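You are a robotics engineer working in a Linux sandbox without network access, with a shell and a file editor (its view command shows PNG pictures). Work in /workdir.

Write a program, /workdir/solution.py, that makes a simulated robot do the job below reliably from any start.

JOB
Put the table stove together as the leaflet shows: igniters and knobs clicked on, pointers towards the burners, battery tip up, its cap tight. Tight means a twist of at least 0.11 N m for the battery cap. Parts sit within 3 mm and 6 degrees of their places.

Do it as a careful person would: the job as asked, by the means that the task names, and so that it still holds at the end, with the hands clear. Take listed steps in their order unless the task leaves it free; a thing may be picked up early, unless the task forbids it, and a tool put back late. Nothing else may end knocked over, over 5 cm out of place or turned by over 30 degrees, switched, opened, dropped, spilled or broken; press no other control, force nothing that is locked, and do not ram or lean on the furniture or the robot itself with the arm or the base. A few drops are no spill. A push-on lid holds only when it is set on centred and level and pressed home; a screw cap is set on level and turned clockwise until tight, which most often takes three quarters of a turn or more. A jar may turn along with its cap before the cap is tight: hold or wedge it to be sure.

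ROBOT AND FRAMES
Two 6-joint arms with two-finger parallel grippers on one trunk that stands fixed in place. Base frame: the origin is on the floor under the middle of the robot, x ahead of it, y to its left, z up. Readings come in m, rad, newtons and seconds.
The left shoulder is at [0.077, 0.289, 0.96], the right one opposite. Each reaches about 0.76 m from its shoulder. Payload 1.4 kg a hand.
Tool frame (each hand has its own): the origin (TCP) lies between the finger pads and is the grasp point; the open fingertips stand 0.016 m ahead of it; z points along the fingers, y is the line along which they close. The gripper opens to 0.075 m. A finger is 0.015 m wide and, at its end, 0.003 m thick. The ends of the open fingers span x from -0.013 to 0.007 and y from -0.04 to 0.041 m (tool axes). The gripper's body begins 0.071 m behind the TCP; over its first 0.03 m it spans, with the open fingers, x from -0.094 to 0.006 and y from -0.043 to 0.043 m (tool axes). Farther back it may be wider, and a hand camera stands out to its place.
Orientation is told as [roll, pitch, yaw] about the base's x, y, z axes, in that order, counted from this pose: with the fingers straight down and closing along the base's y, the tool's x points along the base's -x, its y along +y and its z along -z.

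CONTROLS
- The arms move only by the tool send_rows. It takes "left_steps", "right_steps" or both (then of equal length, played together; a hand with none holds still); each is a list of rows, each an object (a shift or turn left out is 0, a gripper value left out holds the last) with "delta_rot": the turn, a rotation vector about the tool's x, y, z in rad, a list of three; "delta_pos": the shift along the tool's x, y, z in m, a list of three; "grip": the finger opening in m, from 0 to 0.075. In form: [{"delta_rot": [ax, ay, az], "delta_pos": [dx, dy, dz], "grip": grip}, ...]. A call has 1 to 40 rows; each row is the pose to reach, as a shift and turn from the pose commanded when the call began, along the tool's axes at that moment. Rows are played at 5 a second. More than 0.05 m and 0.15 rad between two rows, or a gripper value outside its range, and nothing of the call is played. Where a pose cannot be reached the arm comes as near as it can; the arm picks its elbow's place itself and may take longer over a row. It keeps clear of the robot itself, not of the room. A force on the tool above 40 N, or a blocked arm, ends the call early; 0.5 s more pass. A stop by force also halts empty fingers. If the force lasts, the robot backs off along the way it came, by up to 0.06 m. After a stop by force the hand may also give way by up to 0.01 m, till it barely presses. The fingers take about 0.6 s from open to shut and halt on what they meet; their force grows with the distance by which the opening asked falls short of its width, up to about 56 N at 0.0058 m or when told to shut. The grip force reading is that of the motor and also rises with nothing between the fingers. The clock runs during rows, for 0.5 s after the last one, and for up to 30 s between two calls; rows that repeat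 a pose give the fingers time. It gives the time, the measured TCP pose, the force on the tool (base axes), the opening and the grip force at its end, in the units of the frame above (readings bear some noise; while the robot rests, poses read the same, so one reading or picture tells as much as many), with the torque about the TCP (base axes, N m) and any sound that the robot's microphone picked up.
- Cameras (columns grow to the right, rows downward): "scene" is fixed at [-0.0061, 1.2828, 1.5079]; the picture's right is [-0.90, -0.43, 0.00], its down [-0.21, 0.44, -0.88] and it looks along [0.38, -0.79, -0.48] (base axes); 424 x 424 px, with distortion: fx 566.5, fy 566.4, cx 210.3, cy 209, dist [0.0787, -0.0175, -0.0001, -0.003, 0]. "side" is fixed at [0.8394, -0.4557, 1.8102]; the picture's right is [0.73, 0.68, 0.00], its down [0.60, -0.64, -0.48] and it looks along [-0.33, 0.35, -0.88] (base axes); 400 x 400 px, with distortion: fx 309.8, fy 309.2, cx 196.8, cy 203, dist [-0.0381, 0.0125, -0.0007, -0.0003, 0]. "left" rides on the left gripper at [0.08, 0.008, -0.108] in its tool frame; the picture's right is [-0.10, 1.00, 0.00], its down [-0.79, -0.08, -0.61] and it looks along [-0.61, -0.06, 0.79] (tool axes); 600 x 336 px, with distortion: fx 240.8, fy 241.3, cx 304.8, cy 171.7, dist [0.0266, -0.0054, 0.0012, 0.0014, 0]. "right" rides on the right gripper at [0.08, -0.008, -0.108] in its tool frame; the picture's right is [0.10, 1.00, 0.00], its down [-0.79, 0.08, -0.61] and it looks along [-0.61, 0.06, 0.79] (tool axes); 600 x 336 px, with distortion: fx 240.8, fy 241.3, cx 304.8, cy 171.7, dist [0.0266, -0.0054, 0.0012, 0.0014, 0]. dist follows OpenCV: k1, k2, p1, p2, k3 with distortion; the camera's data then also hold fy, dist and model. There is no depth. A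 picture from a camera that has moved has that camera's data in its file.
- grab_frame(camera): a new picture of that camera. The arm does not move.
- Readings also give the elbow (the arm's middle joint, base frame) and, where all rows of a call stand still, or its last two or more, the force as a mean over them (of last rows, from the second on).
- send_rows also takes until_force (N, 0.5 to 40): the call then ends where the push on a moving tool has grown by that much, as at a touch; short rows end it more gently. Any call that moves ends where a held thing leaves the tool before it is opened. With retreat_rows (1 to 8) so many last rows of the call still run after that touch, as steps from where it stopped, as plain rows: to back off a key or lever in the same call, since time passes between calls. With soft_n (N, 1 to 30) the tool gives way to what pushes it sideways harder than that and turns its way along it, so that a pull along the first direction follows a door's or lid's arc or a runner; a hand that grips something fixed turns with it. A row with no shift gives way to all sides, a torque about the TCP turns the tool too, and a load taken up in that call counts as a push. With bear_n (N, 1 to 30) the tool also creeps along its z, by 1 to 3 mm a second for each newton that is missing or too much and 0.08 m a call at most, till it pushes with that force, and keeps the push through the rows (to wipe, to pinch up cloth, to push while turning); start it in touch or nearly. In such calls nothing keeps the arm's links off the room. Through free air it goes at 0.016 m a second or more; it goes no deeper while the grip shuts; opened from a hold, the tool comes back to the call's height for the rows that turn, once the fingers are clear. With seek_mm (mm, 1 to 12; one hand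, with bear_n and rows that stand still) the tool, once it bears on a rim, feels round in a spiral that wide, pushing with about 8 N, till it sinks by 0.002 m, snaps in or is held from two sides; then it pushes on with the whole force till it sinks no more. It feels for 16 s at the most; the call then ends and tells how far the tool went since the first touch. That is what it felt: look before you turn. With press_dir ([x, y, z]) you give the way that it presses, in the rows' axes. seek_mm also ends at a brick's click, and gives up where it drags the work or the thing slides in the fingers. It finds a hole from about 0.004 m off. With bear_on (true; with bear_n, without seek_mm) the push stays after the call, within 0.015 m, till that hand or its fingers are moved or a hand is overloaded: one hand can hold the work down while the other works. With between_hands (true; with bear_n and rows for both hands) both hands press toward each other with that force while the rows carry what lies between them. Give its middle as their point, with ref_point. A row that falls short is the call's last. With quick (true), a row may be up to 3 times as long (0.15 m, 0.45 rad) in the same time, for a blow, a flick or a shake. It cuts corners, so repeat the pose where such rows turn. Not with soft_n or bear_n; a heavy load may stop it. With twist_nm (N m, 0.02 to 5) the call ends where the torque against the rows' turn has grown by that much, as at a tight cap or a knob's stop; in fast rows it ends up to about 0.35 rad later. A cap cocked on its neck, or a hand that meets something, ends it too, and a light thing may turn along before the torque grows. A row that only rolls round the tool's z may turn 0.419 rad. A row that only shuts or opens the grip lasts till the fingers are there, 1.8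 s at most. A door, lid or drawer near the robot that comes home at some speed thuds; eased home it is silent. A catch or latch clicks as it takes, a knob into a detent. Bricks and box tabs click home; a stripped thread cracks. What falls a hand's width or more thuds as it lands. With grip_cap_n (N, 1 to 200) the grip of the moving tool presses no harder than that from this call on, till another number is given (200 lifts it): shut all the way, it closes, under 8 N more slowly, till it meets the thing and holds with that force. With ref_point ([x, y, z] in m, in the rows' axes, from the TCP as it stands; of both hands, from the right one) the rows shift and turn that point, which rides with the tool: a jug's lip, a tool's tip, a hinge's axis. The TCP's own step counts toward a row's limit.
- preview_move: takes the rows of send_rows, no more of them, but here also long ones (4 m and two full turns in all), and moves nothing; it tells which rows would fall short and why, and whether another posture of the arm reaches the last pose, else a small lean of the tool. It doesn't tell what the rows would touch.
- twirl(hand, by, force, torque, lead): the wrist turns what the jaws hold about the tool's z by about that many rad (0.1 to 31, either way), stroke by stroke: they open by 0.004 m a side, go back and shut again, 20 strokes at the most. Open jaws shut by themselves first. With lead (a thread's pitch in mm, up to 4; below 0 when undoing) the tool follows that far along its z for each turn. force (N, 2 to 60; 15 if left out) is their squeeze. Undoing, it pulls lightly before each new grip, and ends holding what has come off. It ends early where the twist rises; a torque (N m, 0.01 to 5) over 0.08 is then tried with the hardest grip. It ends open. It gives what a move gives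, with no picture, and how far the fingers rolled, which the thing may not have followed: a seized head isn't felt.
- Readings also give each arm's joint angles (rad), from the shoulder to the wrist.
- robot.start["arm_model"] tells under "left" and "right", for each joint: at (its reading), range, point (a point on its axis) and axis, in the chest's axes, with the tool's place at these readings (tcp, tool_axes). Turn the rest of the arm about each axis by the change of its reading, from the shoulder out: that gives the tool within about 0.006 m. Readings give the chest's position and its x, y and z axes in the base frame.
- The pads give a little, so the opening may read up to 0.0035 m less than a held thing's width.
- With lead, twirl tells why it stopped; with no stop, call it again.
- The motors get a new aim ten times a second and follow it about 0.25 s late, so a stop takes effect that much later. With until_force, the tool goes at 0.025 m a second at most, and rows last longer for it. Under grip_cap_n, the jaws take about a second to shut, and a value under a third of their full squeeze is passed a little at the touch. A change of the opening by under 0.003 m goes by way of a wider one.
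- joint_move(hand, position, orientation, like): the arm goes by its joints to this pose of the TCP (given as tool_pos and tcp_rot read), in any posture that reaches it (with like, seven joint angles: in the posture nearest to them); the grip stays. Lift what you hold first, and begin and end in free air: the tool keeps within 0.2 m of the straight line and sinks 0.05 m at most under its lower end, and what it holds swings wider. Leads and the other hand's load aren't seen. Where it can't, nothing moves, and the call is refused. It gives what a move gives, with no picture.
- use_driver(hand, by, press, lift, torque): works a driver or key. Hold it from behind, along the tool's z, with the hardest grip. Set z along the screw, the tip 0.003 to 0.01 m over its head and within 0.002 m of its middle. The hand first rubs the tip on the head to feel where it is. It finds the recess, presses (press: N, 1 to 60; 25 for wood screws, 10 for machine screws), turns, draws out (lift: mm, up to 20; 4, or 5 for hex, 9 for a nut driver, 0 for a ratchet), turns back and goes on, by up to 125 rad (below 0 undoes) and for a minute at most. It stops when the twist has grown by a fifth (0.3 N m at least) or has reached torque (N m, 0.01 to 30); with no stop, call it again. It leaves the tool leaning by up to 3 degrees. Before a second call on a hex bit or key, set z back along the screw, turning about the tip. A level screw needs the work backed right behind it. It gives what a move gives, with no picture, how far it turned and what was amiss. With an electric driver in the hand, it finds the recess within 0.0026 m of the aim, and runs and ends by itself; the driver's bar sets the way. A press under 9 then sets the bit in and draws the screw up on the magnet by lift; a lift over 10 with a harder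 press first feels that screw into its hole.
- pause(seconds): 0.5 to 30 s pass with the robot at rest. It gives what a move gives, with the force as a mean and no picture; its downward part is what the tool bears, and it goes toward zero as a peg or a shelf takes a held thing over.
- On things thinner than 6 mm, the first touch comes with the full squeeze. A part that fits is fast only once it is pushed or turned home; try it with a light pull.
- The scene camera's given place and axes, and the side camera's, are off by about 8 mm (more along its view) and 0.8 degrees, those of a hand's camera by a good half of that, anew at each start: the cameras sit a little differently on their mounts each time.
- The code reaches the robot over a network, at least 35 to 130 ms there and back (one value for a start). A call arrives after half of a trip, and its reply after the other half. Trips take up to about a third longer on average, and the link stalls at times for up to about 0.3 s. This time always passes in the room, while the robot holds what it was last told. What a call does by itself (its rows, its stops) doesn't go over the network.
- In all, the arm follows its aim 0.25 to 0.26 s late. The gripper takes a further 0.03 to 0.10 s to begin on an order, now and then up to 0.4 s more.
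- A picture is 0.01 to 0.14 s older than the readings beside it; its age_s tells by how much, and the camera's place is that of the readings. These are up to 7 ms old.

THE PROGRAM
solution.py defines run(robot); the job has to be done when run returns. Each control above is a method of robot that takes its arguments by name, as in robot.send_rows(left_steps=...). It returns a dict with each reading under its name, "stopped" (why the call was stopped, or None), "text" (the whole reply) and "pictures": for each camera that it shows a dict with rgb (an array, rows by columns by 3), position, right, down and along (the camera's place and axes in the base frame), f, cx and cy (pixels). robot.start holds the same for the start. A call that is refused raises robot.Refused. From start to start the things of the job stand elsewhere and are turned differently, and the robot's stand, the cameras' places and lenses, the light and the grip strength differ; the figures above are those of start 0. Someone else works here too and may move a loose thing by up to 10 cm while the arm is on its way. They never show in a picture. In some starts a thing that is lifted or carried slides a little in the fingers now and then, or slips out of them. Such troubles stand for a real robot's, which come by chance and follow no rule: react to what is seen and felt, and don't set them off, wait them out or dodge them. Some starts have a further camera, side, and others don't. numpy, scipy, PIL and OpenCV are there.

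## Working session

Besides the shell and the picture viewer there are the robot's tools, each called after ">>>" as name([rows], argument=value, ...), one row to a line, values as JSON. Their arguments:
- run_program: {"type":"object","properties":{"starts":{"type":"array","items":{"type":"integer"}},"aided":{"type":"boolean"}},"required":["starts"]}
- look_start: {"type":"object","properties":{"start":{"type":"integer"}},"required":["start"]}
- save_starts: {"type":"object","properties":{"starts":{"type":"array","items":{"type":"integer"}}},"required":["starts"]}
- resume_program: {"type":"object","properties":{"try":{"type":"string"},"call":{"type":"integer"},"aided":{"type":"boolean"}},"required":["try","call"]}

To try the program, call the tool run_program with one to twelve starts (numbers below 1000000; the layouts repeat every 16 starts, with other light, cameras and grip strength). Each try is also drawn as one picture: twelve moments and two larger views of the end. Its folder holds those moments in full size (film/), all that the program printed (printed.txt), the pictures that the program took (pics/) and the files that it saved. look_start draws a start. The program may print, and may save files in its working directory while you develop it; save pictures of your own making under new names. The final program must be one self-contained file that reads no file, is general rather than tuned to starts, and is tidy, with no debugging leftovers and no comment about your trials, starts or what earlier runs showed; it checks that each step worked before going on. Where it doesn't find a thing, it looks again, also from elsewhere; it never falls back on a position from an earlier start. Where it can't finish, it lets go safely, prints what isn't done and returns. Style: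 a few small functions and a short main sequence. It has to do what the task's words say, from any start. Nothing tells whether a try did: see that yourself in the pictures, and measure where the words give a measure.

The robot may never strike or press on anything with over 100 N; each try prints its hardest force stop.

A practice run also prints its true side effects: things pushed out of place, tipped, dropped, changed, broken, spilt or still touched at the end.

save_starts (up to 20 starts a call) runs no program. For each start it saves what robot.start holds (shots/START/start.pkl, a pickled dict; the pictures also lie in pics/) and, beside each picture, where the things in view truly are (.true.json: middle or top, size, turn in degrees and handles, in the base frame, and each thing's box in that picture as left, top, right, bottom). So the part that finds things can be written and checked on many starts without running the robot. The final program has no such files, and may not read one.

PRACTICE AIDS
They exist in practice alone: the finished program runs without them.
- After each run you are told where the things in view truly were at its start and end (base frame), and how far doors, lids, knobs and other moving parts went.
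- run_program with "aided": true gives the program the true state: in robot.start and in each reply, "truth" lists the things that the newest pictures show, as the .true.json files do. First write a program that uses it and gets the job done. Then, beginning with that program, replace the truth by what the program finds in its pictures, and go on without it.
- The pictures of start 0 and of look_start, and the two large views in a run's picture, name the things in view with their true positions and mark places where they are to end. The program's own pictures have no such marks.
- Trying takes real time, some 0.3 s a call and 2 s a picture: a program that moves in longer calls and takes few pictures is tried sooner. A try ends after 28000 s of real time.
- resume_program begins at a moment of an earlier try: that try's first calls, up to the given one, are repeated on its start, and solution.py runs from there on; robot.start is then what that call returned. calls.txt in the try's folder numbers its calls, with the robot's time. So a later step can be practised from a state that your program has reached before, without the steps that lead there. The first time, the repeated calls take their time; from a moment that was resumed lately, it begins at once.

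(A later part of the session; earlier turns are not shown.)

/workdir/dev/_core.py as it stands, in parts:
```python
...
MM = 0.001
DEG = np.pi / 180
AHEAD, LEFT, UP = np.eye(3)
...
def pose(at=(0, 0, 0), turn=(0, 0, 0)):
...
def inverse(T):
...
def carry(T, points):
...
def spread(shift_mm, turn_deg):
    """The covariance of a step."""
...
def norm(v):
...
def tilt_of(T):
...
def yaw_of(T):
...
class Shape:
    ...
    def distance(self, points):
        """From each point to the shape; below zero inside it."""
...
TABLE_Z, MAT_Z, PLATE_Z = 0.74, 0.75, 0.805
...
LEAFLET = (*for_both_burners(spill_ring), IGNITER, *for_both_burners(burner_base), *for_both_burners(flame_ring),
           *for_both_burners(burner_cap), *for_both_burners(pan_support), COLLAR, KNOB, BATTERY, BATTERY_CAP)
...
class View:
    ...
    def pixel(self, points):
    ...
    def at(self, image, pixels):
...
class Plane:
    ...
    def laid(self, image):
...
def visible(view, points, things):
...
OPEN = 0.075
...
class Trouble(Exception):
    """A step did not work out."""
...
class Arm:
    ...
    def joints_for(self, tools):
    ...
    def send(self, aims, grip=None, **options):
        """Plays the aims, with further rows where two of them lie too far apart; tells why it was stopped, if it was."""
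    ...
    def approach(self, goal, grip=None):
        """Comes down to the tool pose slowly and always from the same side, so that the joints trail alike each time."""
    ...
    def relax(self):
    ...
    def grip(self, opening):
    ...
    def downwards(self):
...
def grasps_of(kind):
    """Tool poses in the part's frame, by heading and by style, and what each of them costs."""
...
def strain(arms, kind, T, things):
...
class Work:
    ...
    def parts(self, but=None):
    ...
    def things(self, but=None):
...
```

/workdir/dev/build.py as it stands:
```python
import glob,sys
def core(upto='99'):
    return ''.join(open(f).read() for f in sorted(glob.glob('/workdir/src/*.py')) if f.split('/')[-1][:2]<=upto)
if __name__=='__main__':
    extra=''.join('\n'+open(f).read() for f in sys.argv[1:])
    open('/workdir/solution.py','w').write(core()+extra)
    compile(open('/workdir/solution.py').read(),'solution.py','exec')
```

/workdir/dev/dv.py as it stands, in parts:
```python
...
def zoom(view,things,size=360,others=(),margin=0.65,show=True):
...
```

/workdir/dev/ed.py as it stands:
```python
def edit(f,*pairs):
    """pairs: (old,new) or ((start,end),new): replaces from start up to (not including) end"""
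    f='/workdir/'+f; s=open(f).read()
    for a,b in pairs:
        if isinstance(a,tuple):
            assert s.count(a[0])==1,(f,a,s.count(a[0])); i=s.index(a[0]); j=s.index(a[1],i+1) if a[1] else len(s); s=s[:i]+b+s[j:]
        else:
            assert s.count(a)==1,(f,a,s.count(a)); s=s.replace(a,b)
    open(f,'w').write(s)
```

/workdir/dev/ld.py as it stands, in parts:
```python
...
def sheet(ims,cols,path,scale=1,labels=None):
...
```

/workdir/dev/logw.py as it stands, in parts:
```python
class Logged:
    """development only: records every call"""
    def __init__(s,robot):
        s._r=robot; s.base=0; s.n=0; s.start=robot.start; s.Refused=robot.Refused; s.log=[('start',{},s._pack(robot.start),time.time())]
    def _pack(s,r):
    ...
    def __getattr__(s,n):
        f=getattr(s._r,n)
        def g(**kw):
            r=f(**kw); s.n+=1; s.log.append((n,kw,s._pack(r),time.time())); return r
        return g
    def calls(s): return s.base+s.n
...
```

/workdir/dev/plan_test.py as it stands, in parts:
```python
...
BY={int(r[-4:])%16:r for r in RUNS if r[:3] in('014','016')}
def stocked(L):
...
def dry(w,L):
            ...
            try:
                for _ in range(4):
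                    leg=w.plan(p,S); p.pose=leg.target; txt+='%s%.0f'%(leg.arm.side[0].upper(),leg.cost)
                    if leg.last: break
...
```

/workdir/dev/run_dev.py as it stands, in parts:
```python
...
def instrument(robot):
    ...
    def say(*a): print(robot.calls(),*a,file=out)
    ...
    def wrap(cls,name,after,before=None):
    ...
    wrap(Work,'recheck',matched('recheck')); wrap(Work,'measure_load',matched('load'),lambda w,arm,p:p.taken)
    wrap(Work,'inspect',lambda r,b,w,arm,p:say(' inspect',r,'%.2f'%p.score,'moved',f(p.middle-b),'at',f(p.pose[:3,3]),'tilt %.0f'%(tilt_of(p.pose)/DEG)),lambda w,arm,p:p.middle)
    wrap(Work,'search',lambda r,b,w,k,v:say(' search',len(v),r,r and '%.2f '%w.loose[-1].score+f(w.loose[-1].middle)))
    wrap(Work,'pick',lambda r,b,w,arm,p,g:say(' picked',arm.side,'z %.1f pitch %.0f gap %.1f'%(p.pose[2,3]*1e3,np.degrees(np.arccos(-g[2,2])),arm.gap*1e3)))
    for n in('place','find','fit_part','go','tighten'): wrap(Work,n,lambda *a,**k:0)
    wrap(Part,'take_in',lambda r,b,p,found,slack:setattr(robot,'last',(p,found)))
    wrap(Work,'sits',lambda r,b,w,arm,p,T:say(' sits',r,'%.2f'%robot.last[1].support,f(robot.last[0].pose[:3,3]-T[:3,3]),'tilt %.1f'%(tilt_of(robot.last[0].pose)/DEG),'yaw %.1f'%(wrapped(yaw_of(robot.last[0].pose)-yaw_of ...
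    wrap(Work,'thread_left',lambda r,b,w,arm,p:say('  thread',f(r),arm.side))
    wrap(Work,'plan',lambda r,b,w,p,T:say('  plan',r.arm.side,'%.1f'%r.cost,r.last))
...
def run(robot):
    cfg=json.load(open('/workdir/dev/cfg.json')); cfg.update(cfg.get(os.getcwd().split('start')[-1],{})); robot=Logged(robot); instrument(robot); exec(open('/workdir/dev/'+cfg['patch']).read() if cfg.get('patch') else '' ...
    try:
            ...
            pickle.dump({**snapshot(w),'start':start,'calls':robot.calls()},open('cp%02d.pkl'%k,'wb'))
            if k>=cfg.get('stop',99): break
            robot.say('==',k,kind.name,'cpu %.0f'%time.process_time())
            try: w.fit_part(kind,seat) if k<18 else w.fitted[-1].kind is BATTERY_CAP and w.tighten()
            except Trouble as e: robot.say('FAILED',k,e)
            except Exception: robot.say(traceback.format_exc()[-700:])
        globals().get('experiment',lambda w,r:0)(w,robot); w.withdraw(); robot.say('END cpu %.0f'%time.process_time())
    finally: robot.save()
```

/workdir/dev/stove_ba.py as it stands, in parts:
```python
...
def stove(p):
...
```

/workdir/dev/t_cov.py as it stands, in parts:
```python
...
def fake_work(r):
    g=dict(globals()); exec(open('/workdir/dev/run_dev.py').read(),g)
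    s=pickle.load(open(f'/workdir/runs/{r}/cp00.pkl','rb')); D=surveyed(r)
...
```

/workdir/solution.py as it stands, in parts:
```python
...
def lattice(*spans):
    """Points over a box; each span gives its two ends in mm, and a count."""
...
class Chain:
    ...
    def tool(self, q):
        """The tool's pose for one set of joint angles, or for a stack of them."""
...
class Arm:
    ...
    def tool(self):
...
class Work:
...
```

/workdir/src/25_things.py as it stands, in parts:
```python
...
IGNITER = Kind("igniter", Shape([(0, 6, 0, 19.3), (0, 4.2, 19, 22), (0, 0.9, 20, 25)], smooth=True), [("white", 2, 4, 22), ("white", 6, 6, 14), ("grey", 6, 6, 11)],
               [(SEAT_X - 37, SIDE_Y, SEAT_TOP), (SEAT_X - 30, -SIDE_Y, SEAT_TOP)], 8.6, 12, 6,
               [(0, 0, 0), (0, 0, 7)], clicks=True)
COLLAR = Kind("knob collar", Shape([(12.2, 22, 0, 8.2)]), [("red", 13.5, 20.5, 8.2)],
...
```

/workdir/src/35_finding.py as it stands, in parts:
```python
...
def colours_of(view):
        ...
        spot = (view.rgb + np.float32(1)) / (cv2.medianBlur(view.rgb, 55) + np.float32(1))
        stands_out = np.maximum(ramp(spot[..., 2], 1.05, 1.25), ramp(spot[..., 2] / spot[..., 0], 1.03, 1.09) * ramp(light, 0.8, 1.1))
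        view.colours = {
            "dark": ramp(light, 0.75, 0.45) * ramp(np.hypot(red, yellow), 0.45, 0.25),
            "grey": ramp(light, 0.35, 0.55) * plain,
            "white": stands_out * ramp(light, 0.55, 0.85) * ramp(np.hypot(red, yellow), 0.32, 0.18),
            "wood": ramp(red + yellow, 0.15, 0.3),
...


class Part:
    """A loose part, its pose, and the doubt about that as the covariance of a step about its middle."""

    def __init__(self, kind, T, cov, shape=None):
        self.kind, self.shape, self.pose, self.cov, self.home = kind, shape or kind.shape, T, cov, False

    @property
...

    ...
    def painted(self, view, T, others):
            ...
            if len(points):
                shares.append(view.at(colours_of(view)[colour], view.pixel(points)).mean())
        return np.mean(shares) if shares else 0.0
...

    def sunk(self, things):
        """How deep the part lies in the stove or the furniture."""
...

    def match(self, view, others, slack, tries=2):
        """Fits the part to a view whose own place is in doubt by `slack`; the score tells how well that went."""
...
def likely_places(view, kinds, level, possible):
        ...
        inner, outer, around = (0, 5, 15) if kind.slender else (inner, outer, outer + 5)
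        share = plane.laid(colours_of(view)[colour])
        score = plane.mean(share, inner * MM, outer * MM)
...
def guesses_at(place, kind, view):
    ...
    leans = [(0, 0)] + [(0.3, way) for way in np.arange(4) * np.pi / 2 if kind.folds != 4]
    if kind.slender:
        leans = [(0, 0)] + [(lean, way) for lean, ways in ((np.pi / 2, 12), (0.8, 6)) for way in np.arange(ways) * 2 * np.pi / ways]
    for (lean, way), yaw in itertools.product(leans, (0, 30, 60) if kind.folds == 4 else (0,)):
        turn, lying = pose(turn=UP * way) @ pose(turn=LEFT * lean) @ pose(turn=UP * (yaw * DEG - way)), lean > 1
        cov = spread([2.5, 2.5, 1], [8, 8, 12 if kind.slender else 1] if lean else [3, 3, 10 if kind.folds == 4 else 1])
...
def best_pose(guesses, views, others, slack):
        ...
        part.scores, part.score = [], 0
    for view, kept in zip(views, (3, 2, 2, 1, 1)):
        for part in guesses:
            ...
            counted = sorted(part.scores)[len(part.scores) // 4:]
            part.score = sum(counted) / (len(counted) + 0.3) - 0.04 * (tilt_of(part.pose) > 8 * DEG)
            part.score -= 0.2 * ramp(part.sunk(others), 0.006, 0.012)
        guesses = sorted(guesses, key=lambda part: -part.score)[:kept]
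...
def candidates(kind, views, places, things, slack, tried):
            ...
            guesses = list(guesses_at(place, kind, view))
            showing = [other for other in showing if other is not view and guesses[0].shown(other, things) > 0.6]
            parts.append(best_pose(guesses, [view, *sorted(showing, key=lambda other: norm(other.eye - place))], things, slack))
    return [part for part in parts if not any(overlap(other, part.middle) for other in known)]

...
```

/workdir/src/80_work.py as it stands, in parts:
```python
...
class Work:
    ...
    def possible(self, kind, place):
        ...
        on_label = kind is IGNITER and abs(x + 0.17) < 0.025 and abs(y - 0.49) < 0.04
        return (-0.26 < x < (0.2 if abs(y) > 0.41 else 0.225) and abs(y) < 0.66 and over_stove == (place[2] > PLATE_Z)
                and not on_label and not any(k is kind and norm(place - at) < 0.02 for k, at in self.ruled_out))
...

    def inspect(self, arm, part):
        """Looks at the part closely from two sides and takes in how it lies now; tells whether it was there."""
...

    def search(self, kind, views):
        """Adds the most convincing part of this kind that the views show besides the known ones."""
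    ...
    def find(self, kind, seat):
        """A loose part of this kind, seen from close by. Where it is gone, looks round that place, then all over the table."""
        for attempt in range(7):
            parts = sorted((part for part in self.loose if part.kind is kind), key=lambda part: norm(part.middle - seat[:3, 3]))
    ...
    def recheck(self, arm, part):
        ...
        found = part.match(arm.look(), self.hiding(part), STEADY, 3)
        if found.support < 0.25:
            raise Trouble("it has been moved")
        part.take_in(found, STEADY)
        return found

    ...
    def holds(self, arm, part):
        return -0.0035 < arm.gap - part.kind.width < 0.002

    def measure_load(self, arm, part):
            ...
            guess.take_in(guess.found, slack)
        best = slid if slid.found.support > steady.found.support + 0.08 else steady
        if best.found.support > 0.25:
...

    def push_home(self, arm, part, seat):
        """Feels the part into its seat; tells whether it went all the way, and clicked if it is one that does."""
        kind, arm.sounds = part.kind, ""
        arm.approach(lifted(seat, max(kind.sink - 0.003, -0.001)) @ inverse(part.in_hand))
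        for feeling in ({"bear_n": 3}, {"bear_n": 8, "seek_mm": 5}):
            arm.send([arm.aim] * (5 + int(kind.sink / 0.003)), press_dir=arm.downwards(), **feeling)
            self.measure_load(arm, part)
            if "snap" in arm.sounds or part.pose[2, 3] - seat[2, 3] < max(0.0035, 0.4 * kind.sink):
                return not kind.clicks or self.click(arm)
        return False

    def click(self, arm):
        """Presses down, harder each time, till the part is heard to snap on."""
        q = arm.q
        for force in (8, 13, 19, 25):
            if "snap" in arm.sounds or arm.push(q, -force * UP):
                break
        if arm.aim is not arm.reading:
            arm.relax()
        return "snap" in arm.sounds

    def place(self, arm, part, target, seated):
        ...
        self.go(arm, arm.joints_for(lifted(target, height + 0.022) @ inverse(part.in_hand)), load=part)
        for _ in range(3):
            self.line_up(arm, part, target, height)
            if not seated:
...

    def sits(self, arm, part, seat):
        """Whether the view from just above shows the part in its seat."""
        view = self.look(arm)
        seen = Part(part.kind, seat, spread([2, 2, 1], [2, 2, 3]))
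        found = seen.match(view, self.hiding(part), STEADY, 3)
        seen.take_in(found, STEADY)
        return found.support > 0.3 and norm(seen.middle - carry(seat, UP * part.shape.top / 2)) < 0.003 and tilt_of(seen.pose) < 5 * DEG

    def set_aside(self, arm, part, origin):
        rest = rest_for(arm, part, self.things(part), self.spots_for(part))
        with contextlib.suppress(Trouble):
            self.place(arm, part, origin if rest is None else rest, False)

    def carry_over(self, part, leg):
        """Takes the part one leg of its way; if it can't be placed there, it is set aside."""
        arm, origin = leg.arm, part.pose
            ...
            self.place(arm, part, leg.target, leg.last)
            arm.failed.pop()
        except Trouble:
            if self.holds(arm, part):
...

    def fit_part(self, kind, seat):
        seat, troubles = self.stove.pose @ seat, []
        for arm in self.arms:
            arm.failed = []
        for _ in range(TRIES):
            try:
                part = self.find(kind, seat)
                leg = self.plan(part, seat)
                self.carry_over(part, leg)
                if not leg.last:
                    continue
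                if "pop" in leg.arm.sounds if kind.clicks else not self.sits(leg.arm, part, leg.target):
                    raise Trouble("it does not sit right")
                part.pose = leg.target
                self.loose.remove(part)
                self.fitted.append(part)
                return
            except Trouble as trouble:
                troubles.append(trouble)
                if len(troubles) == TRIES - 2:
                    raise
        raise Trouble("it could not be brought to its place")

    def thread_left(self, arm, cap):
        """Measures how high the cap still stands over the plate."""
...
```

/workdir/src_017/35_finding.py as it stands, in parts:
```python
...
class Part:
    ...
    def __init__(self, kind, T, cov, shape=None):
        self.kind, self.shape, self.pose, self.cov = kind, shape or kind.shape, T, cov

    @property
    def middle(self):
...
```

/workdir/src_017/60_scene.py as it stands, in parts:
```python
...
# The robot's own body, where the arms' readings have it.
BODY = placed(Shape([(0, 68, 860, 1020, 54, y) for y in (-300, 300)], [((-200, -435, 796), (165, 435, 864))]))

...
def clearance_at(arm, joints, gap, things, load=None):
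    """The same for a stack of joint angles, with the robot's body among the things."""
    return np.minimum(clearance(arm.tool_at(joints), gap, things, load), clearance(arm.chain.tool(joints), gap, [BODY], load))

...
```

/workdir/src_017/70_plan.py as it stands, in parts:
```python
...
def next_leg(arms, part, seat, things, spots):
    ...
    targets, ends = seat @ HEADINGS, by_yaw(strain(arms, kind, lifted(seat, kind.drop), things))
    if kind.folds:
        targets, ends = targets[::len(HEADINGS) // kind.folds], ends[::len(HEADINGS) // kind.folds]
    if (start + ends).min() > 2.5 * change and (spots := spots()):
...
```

View /workdir/v/a.png

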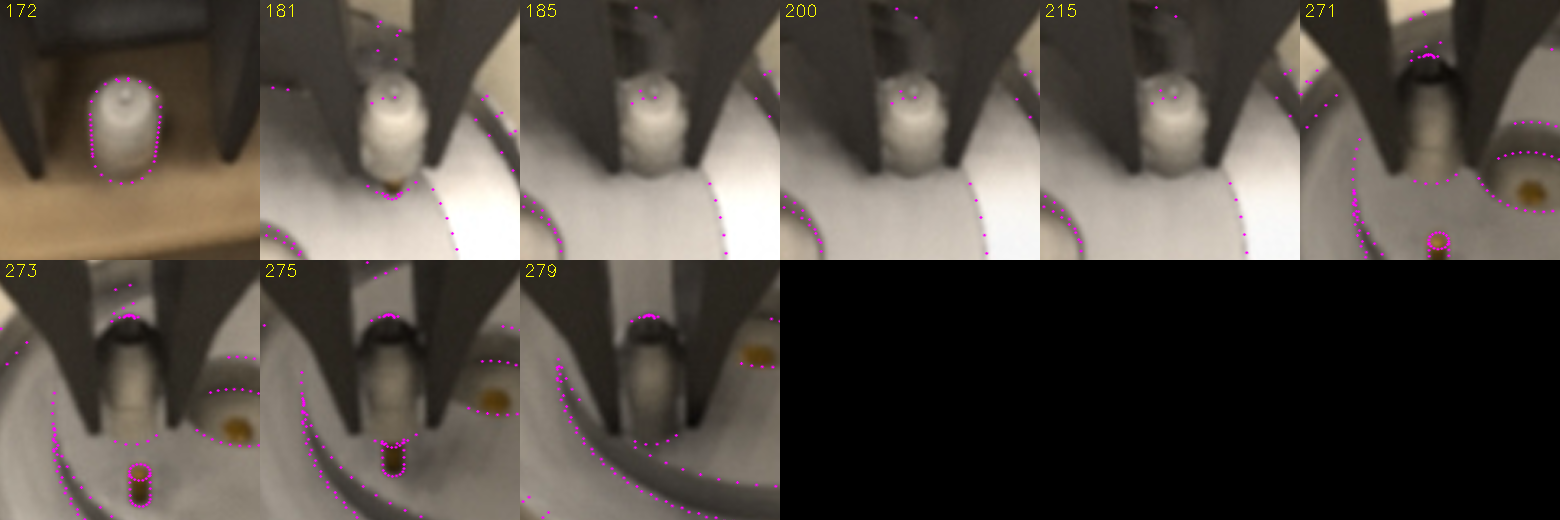

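```bash
cd /workdir; cat > /tmp/e2.py <<'E'
import sys; sys.path.insert(0,'/workdir/dev')
from ed import edit
edit('src/25_things.py',('8.6, 12, 6,\n               [(0, 0, 0), (0, 0, 7)]','8.6, 12, 8,\n               [(0, 0, 0), (0, 0, 5)]'))
edit('src/35_finding.py',
(('    def sunk(self, things):','    def match('),'''    def doubtful(self, things):
        """A mark against a part that is sunk in the stove or the furniture, or that may be a piece of the leaflet's print."""
        points = carry(self.pose, self.shape.points[::7])
        gaps = {thing.shape: thing.shape.distance(carry(inverse(thing.pose), points)).min() for thing in things if not isinstance(thing, Part)}
        return 0.2 * ramp(min(gaps.values()), -0.006, -0.012) + 0.12 * (gaps.get(BOARD, 1) < 0.015)

'''),
('part.score -= 0.2 * ramp(part.sunk(others), 0.006, 0.012)','part.score -= part.doubtful(others)'),
('''self.kind, self.shape, self.pose, self.cov, self.home = kind, shape or kind.shape, T, cov, False
''','''self.kind, self.shape, self.pose, self.cov = kind, shape or kind.shape, T, cov
        self.home, self.troubles = False, 0
'''))
edit('src/60_scene.py',('((-200, -435, 796), (165, 435, 864))','((-200, -435, 740), (165, 435, 864))'),
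('gap, [BODY], load))','gap, [BODY], load) - 0.006)'))
edit('src/70_plan.py',('''    if kind.folds:
        targets''','''    if kind.slender:
        ends += 1.2 * style
    if kind.folds:
        targets'''))
edit('src/80_work.py',
('-0.26 < x','-0.25 < x'),
(('    def inspect(self, arm, part):','    def search('),'''    def inspect(self, arm, part, reach=0.15):
        """Looks at the part closely from two sides and takes in how it lies now; tells whether it was within reach of its place."""
        kind, others, slack = part.kind, self.hiding(part), spread(1, 0.3)
        views = self.views_of(arm, part.middle, 0.16 + 0.8 * part.shape.radius, ((-55, 10), (55, 10)), part)
        known = best_pose([Part(kind, part.pose, part.cov + spread(4, 3))], views, others, slack)
        places = [likely_places(view, [kind], part.pose[2, 3] - 0.003, self.possible) for view in views]
        options = [known, *(found for found in candidates(kind, views, places, others, slack, []) if norm(found.middle - part.middle) < reach)]
        for found in options:
            found.shift = norm(found.middle - part.middle)
            found.score -= 0.1 * ramp(found.shift, 0.01, 0.04)
        best = max(options, key=lambda found: found.score)
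        if best.score < 0.22 + 0.04 * part.troubles:
            return False
        part.pose, part.cov, part.score = best.pose, best.cov, best.score
        if kind is KNOB:
            part.pose = part.pose @ pose(turn=UP * np.angle(sum(np.exp(1j * pointer_of(view, part)) for view in views)))
            part.shape, part.cov = KNOB_IN_DETAIL, part.cov + spread(0.3, [0.5, 0.5, 4])
            best_pose([part], views, others, slack)
        part.cov = part.cov + spread(0.7, 0.5)
        squared_up(part)
        return best.shift < 0.025 or self.inspect(arm, part, 0.025)

'''),
('for attempt in range(7):','for attempt in range(8):'),
('''        if found.support < 0.25:
            raise Trouble("it has been moved")
        part.take_in(found, STEADY)
''','''        if found.support > 0.25:
            part.take_in(found, STEADY)
        elif found.length > 40:
            raise Trouble("it has been moved")
'''),
('return -0.0035 < arm.gap - part.kind.width < 0.002','return -0.0035 < arm.gap - part.kind.width < (0.0003 if part.kind is IGNITER else 0.002)'),
('best = slid if slid.found.support > steady.found.support + 0.08 else steady','best = slid if slid.found.support > max(steady.found.support + 0.13, 0.5) else steady'),
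(('    def push_home(','    def click('),'''    def push_home(self, arm, part, seat):
        """Feels the part into its seat and presses it on if it is one that clicks; tells whether it went in."""
        kind, arm.sounds = part.kind, ""
        arm.approach(lifted(seat, max(kind.sink - 0.003, -0.001)) @ inverse(part.in_hand))
        for feeling in ({"bear_n": 3}, {"bear_n": 8, "seek_mm": 5}):
            arm.send([arm.aim] * (5 + int(kind.sink / 0.003)), press_dir=arm.downwards(), **feeling)
            self.measure_load(arm, part)
            off = (part.pose - seat)[:3, 3]
            if "snap" in arm.sounds or off[2] < max(0.0035, 0.4 * kind.sink, kind.sink - 0.02) and norm(off[:2]) < 0.006 + kind.drop:
                if kind.clicks:
                    self.click(arm)
                return True
            if norm(off[:2]) > 0.006:
                break
        return False

'''),
('''            arm.relax()
        return "snap" in arm.sounds
''','''            arm.relax()
'''),
('''        for _ in range(3):
            self.line_up''','''        for _ in range(4):
            self.line_up'''),
(('    def sits(','    def set_aside('),'''    def sits(self, arm, part, seat):
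        """Whether the part was heard to snap on and stayed so, or else one of a few views shows it in its seat."""
        if part.kind.clicks:
            return "snap" in arm.sounds and "pop" not in arm.sounds
        middle = carry(seat, UP * part.shape.top / 2)
        further = (view for wish in ((0, -15), (60, 0), (-60, 0)) for view in self.views_of(arm, carry(seat, UP * part.shape.top), 0.18, [wish]))
        for view in itertools.chain([self.look(arm)], further):
            seen = Part(part.kind, seat, spread([2, 2, 1], [2, 2, 3]))
            found = seen.match(view, self.hiding(part), STEADY, 3)
            seen.take_in(found, STEADY)
            if found.support > 0.3 and norm(seen.middle - middle) < 0.003 and tilt_of(seen.pose) < 5 * DEG:
                return True
        return False

'''),
('''            arm.failed.pop()
''',''),
(('    def fit_part(','    def thread_left('),'''    def fit_part(self, kind, seat):
        """Brings a part of this kind to the seat, over as many legs and tries as it takes."""
        seat, trouble = self.stove.pose @ seat, Trouble("it could not be brought to its place")
        for arm in self.arms:
            arm.failed = []
        for _ in range(TRIES):
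            part = self.find(kind, seat)
            try:
                leg = self.plan(part, seat)
                self.carry_over(part, leg)
                if leg.last and not self.sits(leg.arm, part, leg.target):
                    raise Trouble("it does not sit right")
            except Trouble as latest:
                trouble, part.troubles = latest, part.troubles + 1
                continue
            if leg.last:
                part.pose, part.home = leg.target, True
                self.loose.remove(part)
                self.fitted.append(part)
                return
        raise trouble

'''),
)
edit('dev/run_dev.py',
("wrap(Work,'inspect',lambda r,b,w,arm,p:say(","wrap(Work,'inspect',lambda r,b,w,arm,p,*a:say("),("lambda w,arm,p:p.middle)","lambda w,arm,p,*a:p.middle)"),
("say(' sits',r,'%.2f'","say(' sits',r,*(() if p.kind.clicks else ('%.2f'"),("yaw_of(T))/DEG)))\n    wrap(Work,'thread_left'","yaw_of(T))/DEG)))))\n    wrap(Work,'thread_left'"),
("'pitch %.0f gap %.1f'" if 0 else "np.degrees(np.arccos(-g[2,2]))","np.degrees(np.arctan2(g[2,0],-g[2,2]))"),
("            if k>=cfg.get('stop',99): break\n","            if k>=cfg.get('stop',99) or robot.calls()>cfg.get('most',1250): break\n"),
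("def g(**kw):\n" if 0 else "robot.say('==',k","robot.cap=robot.calls()+cfg.get('cap',260); robot.say('==',k"),
("            except Exception: robot.say","            except Cap: robot.say('FAILED',k,'cap'); robot.cap=1e9; [a.grip(OPEN) for a in w.arms]\n            except Exception: robot.say"),
("        globals().get('experiment'","        robot.cap=1e9; globals().get('experiment'"),
)
edit('dev/logw.py',('class Logged:','class Cap(BaseException): pass\nclass Logged:'),('s.base=0;','s.base=0; s.cap=1e9;'),
('            r=f(**kw);',"            if n=='grab_frame' and s.calls()>s.cap: s.cap=1e9; raise Cap\n            r=f(**kw);"))
E
python /tmp/e2.py && cat > dev/t_find2.py <<'E'
from plan_test import *
for L in map(int,sys.argv[1:]):
    w,D=stocked(L); dry(w,L)
E
rm dev/cache/st_*; (timeout 560 python dev/t_find2.py 0 1 2 3 4 5 6 7 > /tmp/o0 2>&1 & timeout 560 python dev/t_find2.py 8 9 10 11 12 13 14 15 > /tmp/o1 2>&1; wait); cat /tmp/o0 /tmp/o1 | cut -c1-250
```

```text
L0 18  | low battery 0.45 igniter 0.49 | other: knob 0.75 (556,-297), battery cap 0.75 (381,194), igniter 0.51 (517,-231)
L0 24s L8 R6 L3 R3 L2 R2 L3 R3 L7 R8 L1 R1 L3 R4 L1 R2 L11L2 L2 l120
L1 18  | low igniter 0.54 rner base 0.58 | other: knob 0.86 (472,-234), battery cap 0.74 (451,235), igniter 0.60 (539,-165)
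L1 6s L6 R10 L3 R4 L3 R3 L4 R3 L7 R8 L2 R2 L4 R5 L1 R2 L2 L2 l135
L2 18  | low igniter 0.43 rner base 0.59 | other: knob 0.85 (419,-441), battery cap 0.73 (252,-23), igniter 0.59 (273,182)
L2 41s L7 R6 R15 R2 L2 R3 L3 R3 L6 R6 L0 R0 L3 R3 L1 R1 R2 R2 r135
L3 17  | low rner base 0.59 rner base 0.61 | other: knob 0.80 (282,-244), battery cap 0.63 (257,9) t23
L3 15s L7 R6 L3 none R4 R2 L3 R2 L7 R6 L0 R0 L4 R3 L1 R1 R2 L3 r135
L4 18  | low battery 0.35 pill ring 0.41 | other: knob 0.81 (346,-513), battery cap 0.77 (388,-300), igniter 0.37 (664,-582) t89
L4 48s L7 R6 L2 XX L2 R2 L6 R3 L8 R8 L0 R1 R3 R3 L2 R1 R14R2 R1 r135
L5 18  | low igniter 0.48 rner base 0.54 | other: battery cap 0.74 (401,7), knob 0.67 (533,-473), igniter 0.29 (348,-70) t43
L5 43s L6 R6 R9L2 L14R2 L3 R2 L4 R3 L8 R8 L1 R1 L3 L5 L2 R4 R2 R2 r135
L6 18  | low igniter 0.44 battery 0.48 | other: battery cap 0.78 (397,276), knob 0.47 (385,-498), igniter 0.36 (264,64)
L6 15s L7 R7 L3 R4 L2 R2 L3 R5 L6 R7 L0 R0 R4 L3 L3 R5 L2 L1 l135
L7 18 MISS igniter | low rner base 0.57 urner cap 0.60 | other: knob 0.80 (324,-466), battery cap 0.79 (396,-312), igniter 0.59 (359,-269), igniter 0.20 (707,-154) t88
L7 35s L5 R6 XX R2 L2 R2 L4 R3 L7 R6 L1 R0 L4 R3 L2 R1 R2 R1 r135
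L8 18  | low lame ring 0.42 igniter 0.51 | other: knob 0.75 (376,-471), battery cap 0.69 (353,203), igniter 0.35 (371,341)
L8 11s L6 R7 L2 R3 L2 R4 L3 L4 L7 R7 L1 R1 L2 R4 L1 R1 L2 L1 l135
L9 18 MISS igniter | low rner base 0.58 rner base 0.62 | other: knob 0.72 (418,-16), battery cap 0.68 (354,-42), igniter 0.67 (346,69), igniter 0.21 (375,301) t89
L9 28s L6 R8 L2 L46R3 L2 R2 L3 R4 L7 R7 L1 R1 L4 R2 L2 L2 L2 L1 l135
L10 18  | low knob 0.31 urner cap 0.45 | other: knob 0.83 (242,-167), battery cap 0.68 (211,-360) t24, igniter 0.38 (213,66) t91
L10 66s L6 R7 R2 L43 L2 R2 L3 R4 L7 R5 L0 R0 L5 R3 R2 L14R1 R2 XX r135
L11 18  | low urner cap 0.50 lame ring 0.53 | other: knob 0.83 (523,-318), battery cap 0.73 (442,-223), igniter 0.70 (398,-202)
L11 36s L10 R8 R3 L5 L8 R3 L11R3 R3 L14 R8 L2 R2 R6 XX R10R5 L49L44 R8 R7 r15
L12 18  | low igniter 0.44 lame ring 0.54 | other: knob 0.84 (353,-453), battery cap 0.67 (251,-271), igniter 0.60 (290,-105)
L12 10s L5 R8 L3 R1 R2 R2 L4 R2 L9 R5 L1 R0 L5 R2 L2 R1 R2 R2 r135
L13 18  | low igniter 0.56 rner base 0.67 | other: battery cap 0.78 (305,22), knob 0.70 (286,-89), igniter 0.52 (241,-143)
L13 16s L6 R7 L3 R2 L2 R2 L4 R3 L6 R7 L0 R0 L3 R3 L6 L4 L2 L1 l135
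L14 18  | low igniter 0.32 rner base 0.57 | other: battery cap 0.68 (351,-49), igniter 0.50 (375,288), knob 0.67 (356,-357)
L14 33s L6 R10 L11 L5 L2 R2 L4 R3 L10 R8 L1 R2 L4 R3 L1 R1 R2 R2 r120
L15 18  | low knob 0.55 rner base 0.59 | other: knob 0.82 (298,-30), battery cap 0.73 (281,-367), igniter 0.54 (246,-96)
L15 17s L5 R6 L2 R2 L2 R2 L3 R2 L7 R5 L0 R0 L3 R3 L3 L3 R2 R1 r135
```

```bash
cd /workdir; cat > dev/t_ig8.py <<'E'
from plan_test import *
ims=[];lab=[]
for spec in sys.argv[1:]:
    L,x,y=map(int,spec.split(',')); w,D=stocked(L); w.loose=[p for p in w.loose if p.kind is not IGNITER]; th=w.hiding()
    p=np.array([x,y,765])*MM
    if x==0: p=[t['p'] for t in D.truth if t['name']=='igniter'][0]
    else: p=carry(D.M,p)
    pl=[likely_places(v,[IGNITER],MAT_Z-.003,w.possible) for v in D.views]
    V=[(i,v) for i,v in enumerate(D.views) if norm(v.eye-p)<.52 and visible(v,p[None],th)[0]]
    print('L',L,BY[L],p,[(i,'%.2f'%max([s for s,q in pl[i][IGNITER] if norm((q-p)[:2])<.025],default=0),'%.2f'%norm(v.eye-p)) for i,v in V])
    tr=[]
    for _ in range(3): print('  ',[('%.2f'%c.score,(c.middle*1e3).round().astype(int).tolist(),'%.0f'%(tilt_of(c.pose)/DEG),['%.2f'%s for s in c.scores]) for c in candidates(IGNITER,D.views,pl,th,spread(2,.5),tr) if norm(c.middle-p)<.03])
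    for i,v in (V*6)[:6]: ims.append(zoom(v,[Th(IGNITER.shape,pose(p-UP*.012))],130,margin=1.5,show=False)); lab.append('%d:%d'%(L,i))
sheet(ims,12,'v/a.png',1,lab)
E
python dev/t_ig8.py 3,611,-31 4,455,162 7,0,0 5,0,0; cat dev/t_why2.py | head -30
```

```text
L 3 016_start1027 [ 0.61 -0.02  0.77] [(0, '0.00', '0.33'), (1, '0.76', '0.33'), (26, '0.57', '0.29'), (28, '0.80', '0.19')]
   [('0.09', [616, -36, 753], '90', ['0.23', '0.10', '0.05', '0.11'])]
   []
   []
L 4 014_start1012 [0.46 0.15 0.77] [(4, '0.89', '0.35'), (5, '0.95', '0.31'), (6, '0.93', '0.32'), (7, '0.00', '0.43'), (15, '0.73', '0.47')]
   [('0.33', [455, 162, 761], '0', ['0.35', '0.25', '0.37', '0.36'])]
   []
   []
L 7 014_start1015 [ 0.34 -0.05  0.76] [(1, '0.00', '0.29'), (4, '0.86', '0.38'), (15, '0.00', '0.34'), (16, '0.00', '0.38'), (21, '0.00', '0.51')]
   []
   []
   []
L 5 016_start1029 [0.37 0.28 0.75] [(6, '0.97', '0.33'), (9, '0.71', '0.40'), (10, '0.90', '0.32'), (14, '0.94', '0.30'), (18, '0.92', '0.27'), (29, '0.77', '0.42')]
   [('0.14', [383, 299, 755], '92', ['0.27', '0.11', '0.16', '0.05', '0.22']), ('0.41', [372, 285, 746], '88', ['0.30', '0.50', '0.48', '0.56', '0.39'])]
   [('0.48', [369, 285, 746], '92', ['0.47', '0.74', '0.37', '0.59', '0.42'])]
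   []
from plan_test import *
for spec in sys.argv[1:]:
    L,name,i=spec.split(':'); w,D=stocked(int(L)); k=[k for k in LEAFLET if k.name.endswith(name)][0]
    for kk in LEAFLET[:LEAFLET.index(k)]:
        for s,p in zip(kk.seats,[p for p in w.loose if p.kind is kk]): p.pose=w.stove.pose@s
    p=sorted([p for p in w.loose if p.kind is k],key=lambda p:-tilt_of(p.pose))[int(i)]; g,style=grasps_of(k); th=w.things(p)
    print(spec,'at',p.middle*1e3,'axis',p.pose[:3,2],'stove',carry(inverse(w.stove.pose),p.middle)*1e3)
    for a in w.arms:
        T=(p.pose@g).reshape(-1,4,4); T=T[a.chain.room(a.joints_for(T))>.02]
        if not len(T): continue
        G=np.array([clearance(lifted(T,.002),(opening_for(k),k.width),[t]) for t in th]+[clearance(a.chain.tool(a.joints_for(T)),k.width,[BODY])]); N=[getattr(getattr(t,'kind',None),'name',['stove','table','board','mat'][[STOVE,TABLE,BOARD,MAT].index(t.shape)] if not hasattr(t,'kind') else '') for t in th]+['body']
        for j in np.argsort(-G.min(0))[:3]: print(' ',a.side,'pitch %.0f head %.0f z %.0f'%(np.arccos(-T[j,2,2])/DEG,np.arctan2(T[j,1,2],T[j,0,2])/DEG,T[j,2,3]*1e3),*['%s %.1f'%(N[m],G[m,j]*1e3) for m in np.argsort(G[:,j])[:2]])
```

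View /workdir/v/a.png

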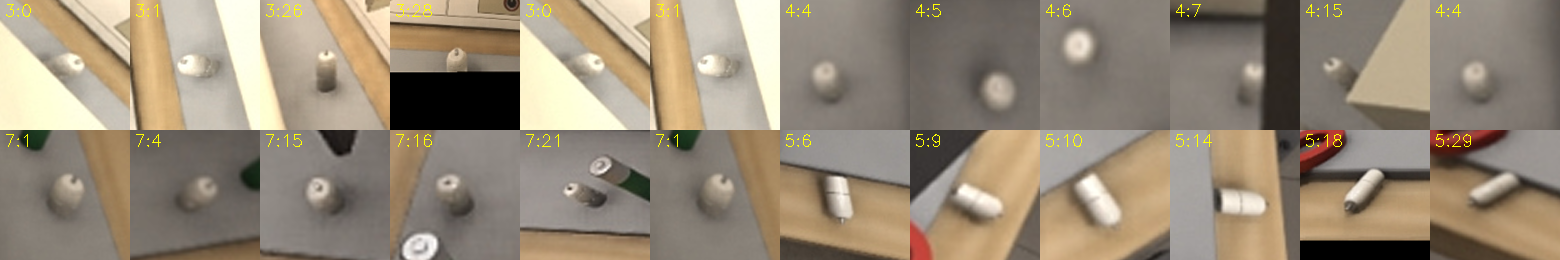

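```bash
cd /workdir; cat > /tmp/e3.py <<'E'
import sys; sys.path.insert(0,'/workdir/dev')
from ed import edit
edit('src/35_finding.py',
('''        stands_out = np.maximum(ramp(spot[..., 2], 1.05, 1.25), ramp(spot[..., 2] / spot[..., 0], 1.03, 1.09) * ramp(light, 0.8, 1.1))
''','''        whitish = ramp(light, 0.55, 0.85) * ramp(np.hypot(red, yellow), 0.32, 0.18)
        white = whitish * ramp(spot[..., 2], 1.05, 1.25)
'''),
(('''            "white": stands_out''','''            "wood"'''),'''            "white": white,
            "white on cream": np.maximum(white, whitish * ramp(spot[..., 2] / spot[..., 0], 1.03, 1.09)),
'''),
('''class Part:
''','''def paint_in(view, colour, height):
    return colours_of(view)["white on cream" if colour == "white" and height > PLATE_Z - 0.01 else colour]


class Part:
'''),
('view.at(colours_of(view)[colour], view.pixel(points))','view.at(paint_in(view, colour, T[2, 3]), view.pixel(points))'),
('share = plane.laid(colours_of(view)[colour])','share = plane.laid(paint_in(view, colour, level))'),
('zip(views, (3, 2, 2, 1, 1))','zip(views, (5, 3, 2, 1, 1))'),
('''            showing = [other for other in showing if other is not view and guesses[0].shown(other, things) > 0.6]
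            parts.append(best_pose(guesses, [view, *sorted(showing, key=lambda other: norm(other.eye - place))], things, slack))
''','''            shares = {other: guesses[0].shown(other, things) for other in showing}
            showing = [other for other in showing if other is view or shares[other] > 0.6]
            showing.sort(key=lambda other: norm(other.eye - place) - 0.1 * (other is view) - shares[other])
            parts.append(best_pose(guesses, showing, things, slack))
'''))
E
python /tmp/e3.py; (python dev/t_ig8.py 3,611,-31 4,455,162 7,0,0 4,664,-582 > /tmp/o0 2>&1 & python dev/t_why2.py 10:battery:0 10:igniter:0 > /tmp/o1 2>&1; wait); cut -c1-260 /tmp/o0 /tmp/o1
```

```text
L 3 016_start1027 [ 0.61 -0.02  0.77] [(0, '0.72', '0.33'), (1, '0.72', '0.33'), (26, '0.58', '0.29'), (28, '0.84', '0.19')]
   [('0.69', [606, -17, 762], '0', ['0.80', '0.70', '0.88', '0.57', '0.30'])]
   []
   []
L 4 014_start1012 [0.46 0.15 0.77] [(4, '0.89', '0.35'), (5, '0.95', '0.31'), (6, '0.93', '0.32'), (7, '0.00', '0.43'), (15, '0.73', '0.47')]
   [('0.33', [455, 162, 761], '0', ['0.35', '0.25', '0.37', '0.36'])]
   []
   []
L 7 014_start1015 [ 0.34 -0.05  0.76] [(1, '0.00', '0.29'), (4, '0.86', '0.38'), (15, '0.59', '0.34'), (16, '0.00', '0.38'), (21, '0.00', '0.51')]
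   []
   [('0.67', [340, -51, 762], '0', ['0.72', '0.58', '0.70', '0.69', '0.79'])]
   []
L 4 014_start1012 [ 0.65 -0.6   0.77] [(20, '0.70', '0.45')]
   []
   [('0.37', [654, -596, 753], '89', ['0.54'])]
   []
10:battery:0 at [ 198.09 -148.1   763.71] axis [0. 0. 1.] stove [-222.18  -10.69  -41.29]
  left pitch 5 head -180 z 792 body 20.2 mat 37.0
  left pitch 10 head -180 z 792 body 19.9 knob 31.8
  left pitch 15 head -180 z 792 body 19.0 stove 22.5
  right pitch 10 head -180 z 792 body 20.0 knob 31.8
  right pitch 15 head -180 z 792 body 19.4 stove 22.5
  right pitch 5 head -180 z 792 body 19.0 mat 37.0
10:igniter:0 at [204.62  49.46 752.47] axis [ 1.    0.09 -0.02] stove [-202.06  185.95  -52.53]
  left pitch 11 head -175 z 764 body 0.9 mat 3.2
  left pitch 19 head -122 z 764 body -4.9 mat 0.6
  left pitch 36 head -122 z 763 stove -5.8 mat -4.0
  right pitch 11 head -175 z 764 body -3.1 mat 3.2
  right pitch 26 head -141 z 764 stove -9.3 mat -0.5
  right pitch 19 head -122 z 764 body -9.8 mat 0.6
```

```bash
cd /workdir; python - <<'E'
import sys; sys.path.insert(0,'/workdir/dev')
from ed import edit
edit('src/35_finding.py',('sum(counted) / (len(counted) + 0.3)','sum(counted) / max(len(counted) + 0.3, 1.7)'))
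edit('src/60_scene.py',('load) - 0.006)','load) - 0.003)'))
E
cat > dev/x7.py <<'E'
from plan_test import *
w,D=stocked(10)
for name in('igniter','battery'):
    k=KK[name]
    for kk in LEAFLET[:LEAFLET.index(k)]:
        for s,p in zip(kk.seats,[p for p in w.loose if p.kind is kk]): p.pose=w.stove.pose@s
    p=sorted([p for p in w.loose if p.kind is k],key=lambda p:-tilt_of(p.pose))[0]; g,style=grasps_of(k); th=w.things(p); S=w.stove.pose@k.seats[-1]
    st=strain(w.arms,k,p.pose,th)+style; en=strain(w.arms,k,lifted(S,k.drop),th)
    print(name,p.pose[:3,3],'start',st.min((1,2)),'end',en.min((1,2)))
    for i in np.argsort(st.ravel())[:4]:
        a,h,s=np.unravel_index(i,st.shape); T=p.pose@g[h,s]; q=w.arms[a].joints_for(T); print('  ',a,'%.1f'%st[a,h,s],'rel %.0f'%(np.arctan2(g[0,s][0,2],-g[0,s][2,2])/DEG),'z',T[:3,2],'x',T[:3,0],q,en[:,:,s].min(1))
    try: leg=w.plan(p,S); print(leg.cost,leg.last,leg.target[:3,3])
    except Trouble as e: print(e)
E
python dev/x7.py
```

```text
igniter [0.19 0.05 0.75] start [13.9  inf] end [0.46 0.37]
   0 13.9 rel 80 z [-0.19 -0.02 -0.98] x [-0.98 -0.08  0.19] [0.79 0.63 2.03 0.65 1.44 0.86] [2.29 3.27]
   1 inf rel 28 z [-0.89  0.04  0.46] x [-0.46 -0.27 -0.85] [ 0.86  2.12  0.21 -3.18  0.78  2.76] [inf 0.4]
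   1 inf rel 30 z [-0.86  0.05  0.5 ] x [-0.49 -0.27 -0.83] [ 0.86  2.14  0.21 -3.14  0.8   2.72] [ inf 0.41]
   1 inf rel 32 z [-0.84  0.07  0.54] x [-0.53 -0.27 -0.8 ] [ 0.86  2.16  0.21 -3.11  0.81  2.68] [ inf 0.41]
21.987044837219102 True [ 0.43 -0.22  0.82]
battery [ 0.2  -0.15  0.74] start [0.3  0.29] end [1.31 1.3 ]
   1 0.3 rel -5 z [-0.09 -0.   -1.  ] x [-1.   -0.    0.09] [0.77 0.26 2.39 0.51 1.52 0.77] [1.68 1.32]
   0 0.3 rel 0 z [ 0.  0. -1.] x [-1. -0.  0.] [1.19 0.95 1.21 0.99 1.58 1.18] [1.91 1.32]
   1 0.4 rel -10 z [-0.17 -0.   -0.98] x [-0.98 -0.    0.17] [0.73 0.33 2.33 0.56 1.46 0.72] [1.56 1.32]
   0 0.4 rel -5 z [-0.09 -0.   -1.  ] x [-1.   -0.    0.09] [1.16 1.   1.13 1.06 1.5  1.15] [1.68 1.32]
1.9182049036875672 True [ 0.34 -0.13  0.77]
```

```bash
cd /workdir; rm dev/cache/st_014_start1012* dev/cache/st_014_start1015* dev/cache/st_016_start1027*; (python dev/t_find2.py 10 7 > /tmp/o0 2>&1; python dev/t_why2.py "10:battery cap:0" >> /tmp/o0 2>&1 ) & python dev/t_find2.py 4 3 > /tmp/o1 2>&1; wait; cut -c1-260 /tmp/o0 /tmp/o1
```

```text
L10 59s L6 R7 R2 L22 L2 R2 L3 R4 L7 R5 L0 R0 L5 R3 R2 L12R1 R2 R20 r135
L7 18  | low urner cap 0.45 rner base 0.57 | other: knob 0.80 (324,-466), battery cap 0.79 (396,-312), igniter 0.59 (359,-269)
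L7 11s L6 R6 L2 R2 L2 R2 L4 R3 L7 R6 L1 R0 L4 R3 L2 R1 R2 R1 r135
10:battery cap:0 at [ 232.39 -375.7   758.8 ] axis [-0.41 -0.01  0.91] stove [-203.63 -240.11  -46.2 ]
  left pitch 49 head -101 z 767 body -27.4 stove -7.1
  left pitch 46 head -99 z 767 body -27.5 stove -1.1
  left pitch 55 head -87 z 766 body -31.2 mat -3.6
  right pitch 6 head -178 z 769 body -0.7 mat 7.8
  right pitch 9 head -122 z 769 body -1.5 mat 7.9
  right pitch 15 head -97 z 769 body -2.1 mat 8.9
L4 18  | low battery 0.24 pill ring 0.41 | other: knob 0.81 (346,-513), battery cap 0.77 (388,-300), igniter 0.33 (448,171)
L4 26s L7 R6 L2 R3 L2 R2 L6 R3 L8 R8 L0 R1 R3 R3 L2 R1 R14R2 R1 r135
L3 18  | low rner base 0.59 rner base 0.61 | other: knob 0.79 (281,-244), igniter 0.69 (611,-31), battery cap 0.65 (257,9) t23
L3 29s L7 R6 R30 R3 R4 R2 L3 R2 L7 R6 L0 R0 L4 R3 L1 R1 R2 R2 r135
```

```bash
cd /workdir; cat > src/90_main.py <<'E'


def run(robot):
    work = Work(robot)
    steps = [("find the stove and its parts", work.take_stock),
             *((f"fit the {kind.name}", functools.partial(work.fit_part, kind, seat)) for kind in LEAFLET for seat in kind.seats),
             ("tighten the battery cap", work.tighten)]
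    for done, (name, step) in enumerate(steps):
        try:
            step()
        except (Trouble, robot.Refused) as trouble:
            print(f"Could not {name}: {trouble}.", "Not done:", ", ".join(name for name, _ in steps[done:]))
            break
    work.withdraw()
E
cat > dev/p_cam.py <<'E'
def experiment(w,robot):
    arm=w.arms[1]; place=carry(w.mat.pose,[0.1,-0.36,0.]); away=place-arm.chain.foot
    for pitch in (55,68,80):
        T=tool_facing([np.arctan2(away[1],away[0])],[pitch*DEG])[0]; T[:3,3]=place
        low=lambda T:carry(T,lattice((66, 92, 2), (-20, 20, 2), (-132, -98, 2)))[:,2].min()-MAT_Z
        T=lifted(T,-low(T)); arm.droop=np.zeros(6)
        try:
            w.go(arm,arm.joints_for(lifted(T,0.04)),0.02); arm.settle(lifted(T,0.02),0.002)
            for h in np.arange(0.012,-0.03,-0.004):
                s=arm.follow([arm.joints_for(lifted(T,h))],stride=0.002)
                robot.say('cam',pitch,'want %.0f got %.1f tcp %.1f'%(h*1e3,low(arm.tool)*1e3,(arm.tool[2,3]-MAT_Z)*1e3),np.round(robot.log[-1][2]['right_ft_force'],1),s)
                if s or low(arm.tool)-h>0.012: break
            arm.rise(0.05)
        except Trouble as e: robot.say('cam',e)
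E
echo '{"1056":{"patch":"p_cam.py"}}' > dev/cfg.json; python dev/build.py dev/logw.py dev/run_dev.py; python - <<'E'
import ast,builtins,sys
src=open('/workdir/solution.py').read(); t=ast.parse(src)
defined=set(dir(builtins))
for n in ast.walk(t):
    if isinstance(n,(ast.FunctionDef,ast.ClassDef)): defined.add(n.name)
    elif isinstance(n,ast.Name) and isinstance(n.ctx,ast.Store): defined.add(n.id)
    elif isinstance(n,ast.arg): defined.add(n.arg)
    elif isinstance(n,ast.alias): defined.add((n.asname or n.name).split('.')[0])
    elif isinstance(n,ast.ExceptHandler) and n.name: defined.add(n.name)
print({n.id for n in ast.walk(t) if isinstance(n,ast.Name) and n.id not in defined})
E
grep -n "sits" dev/run_dev.py
```

```text
set()
51:    wrap(Work,'sits',lambda r,b,w,arm,p,T:say(' sits',r,*(() if p.kind.clicks else ('%.2f'%robot.last[1].support,f(robot.last[0].pose[:3,3]-T[:3,3]),'tilt %.1f'%(tilt_of(robot.last[0].pose)/DEG),'yaw %.1f'%(wrapped(yaw_of(robot.last[0].pose)-yaw_of(T))/DEG)))))
```

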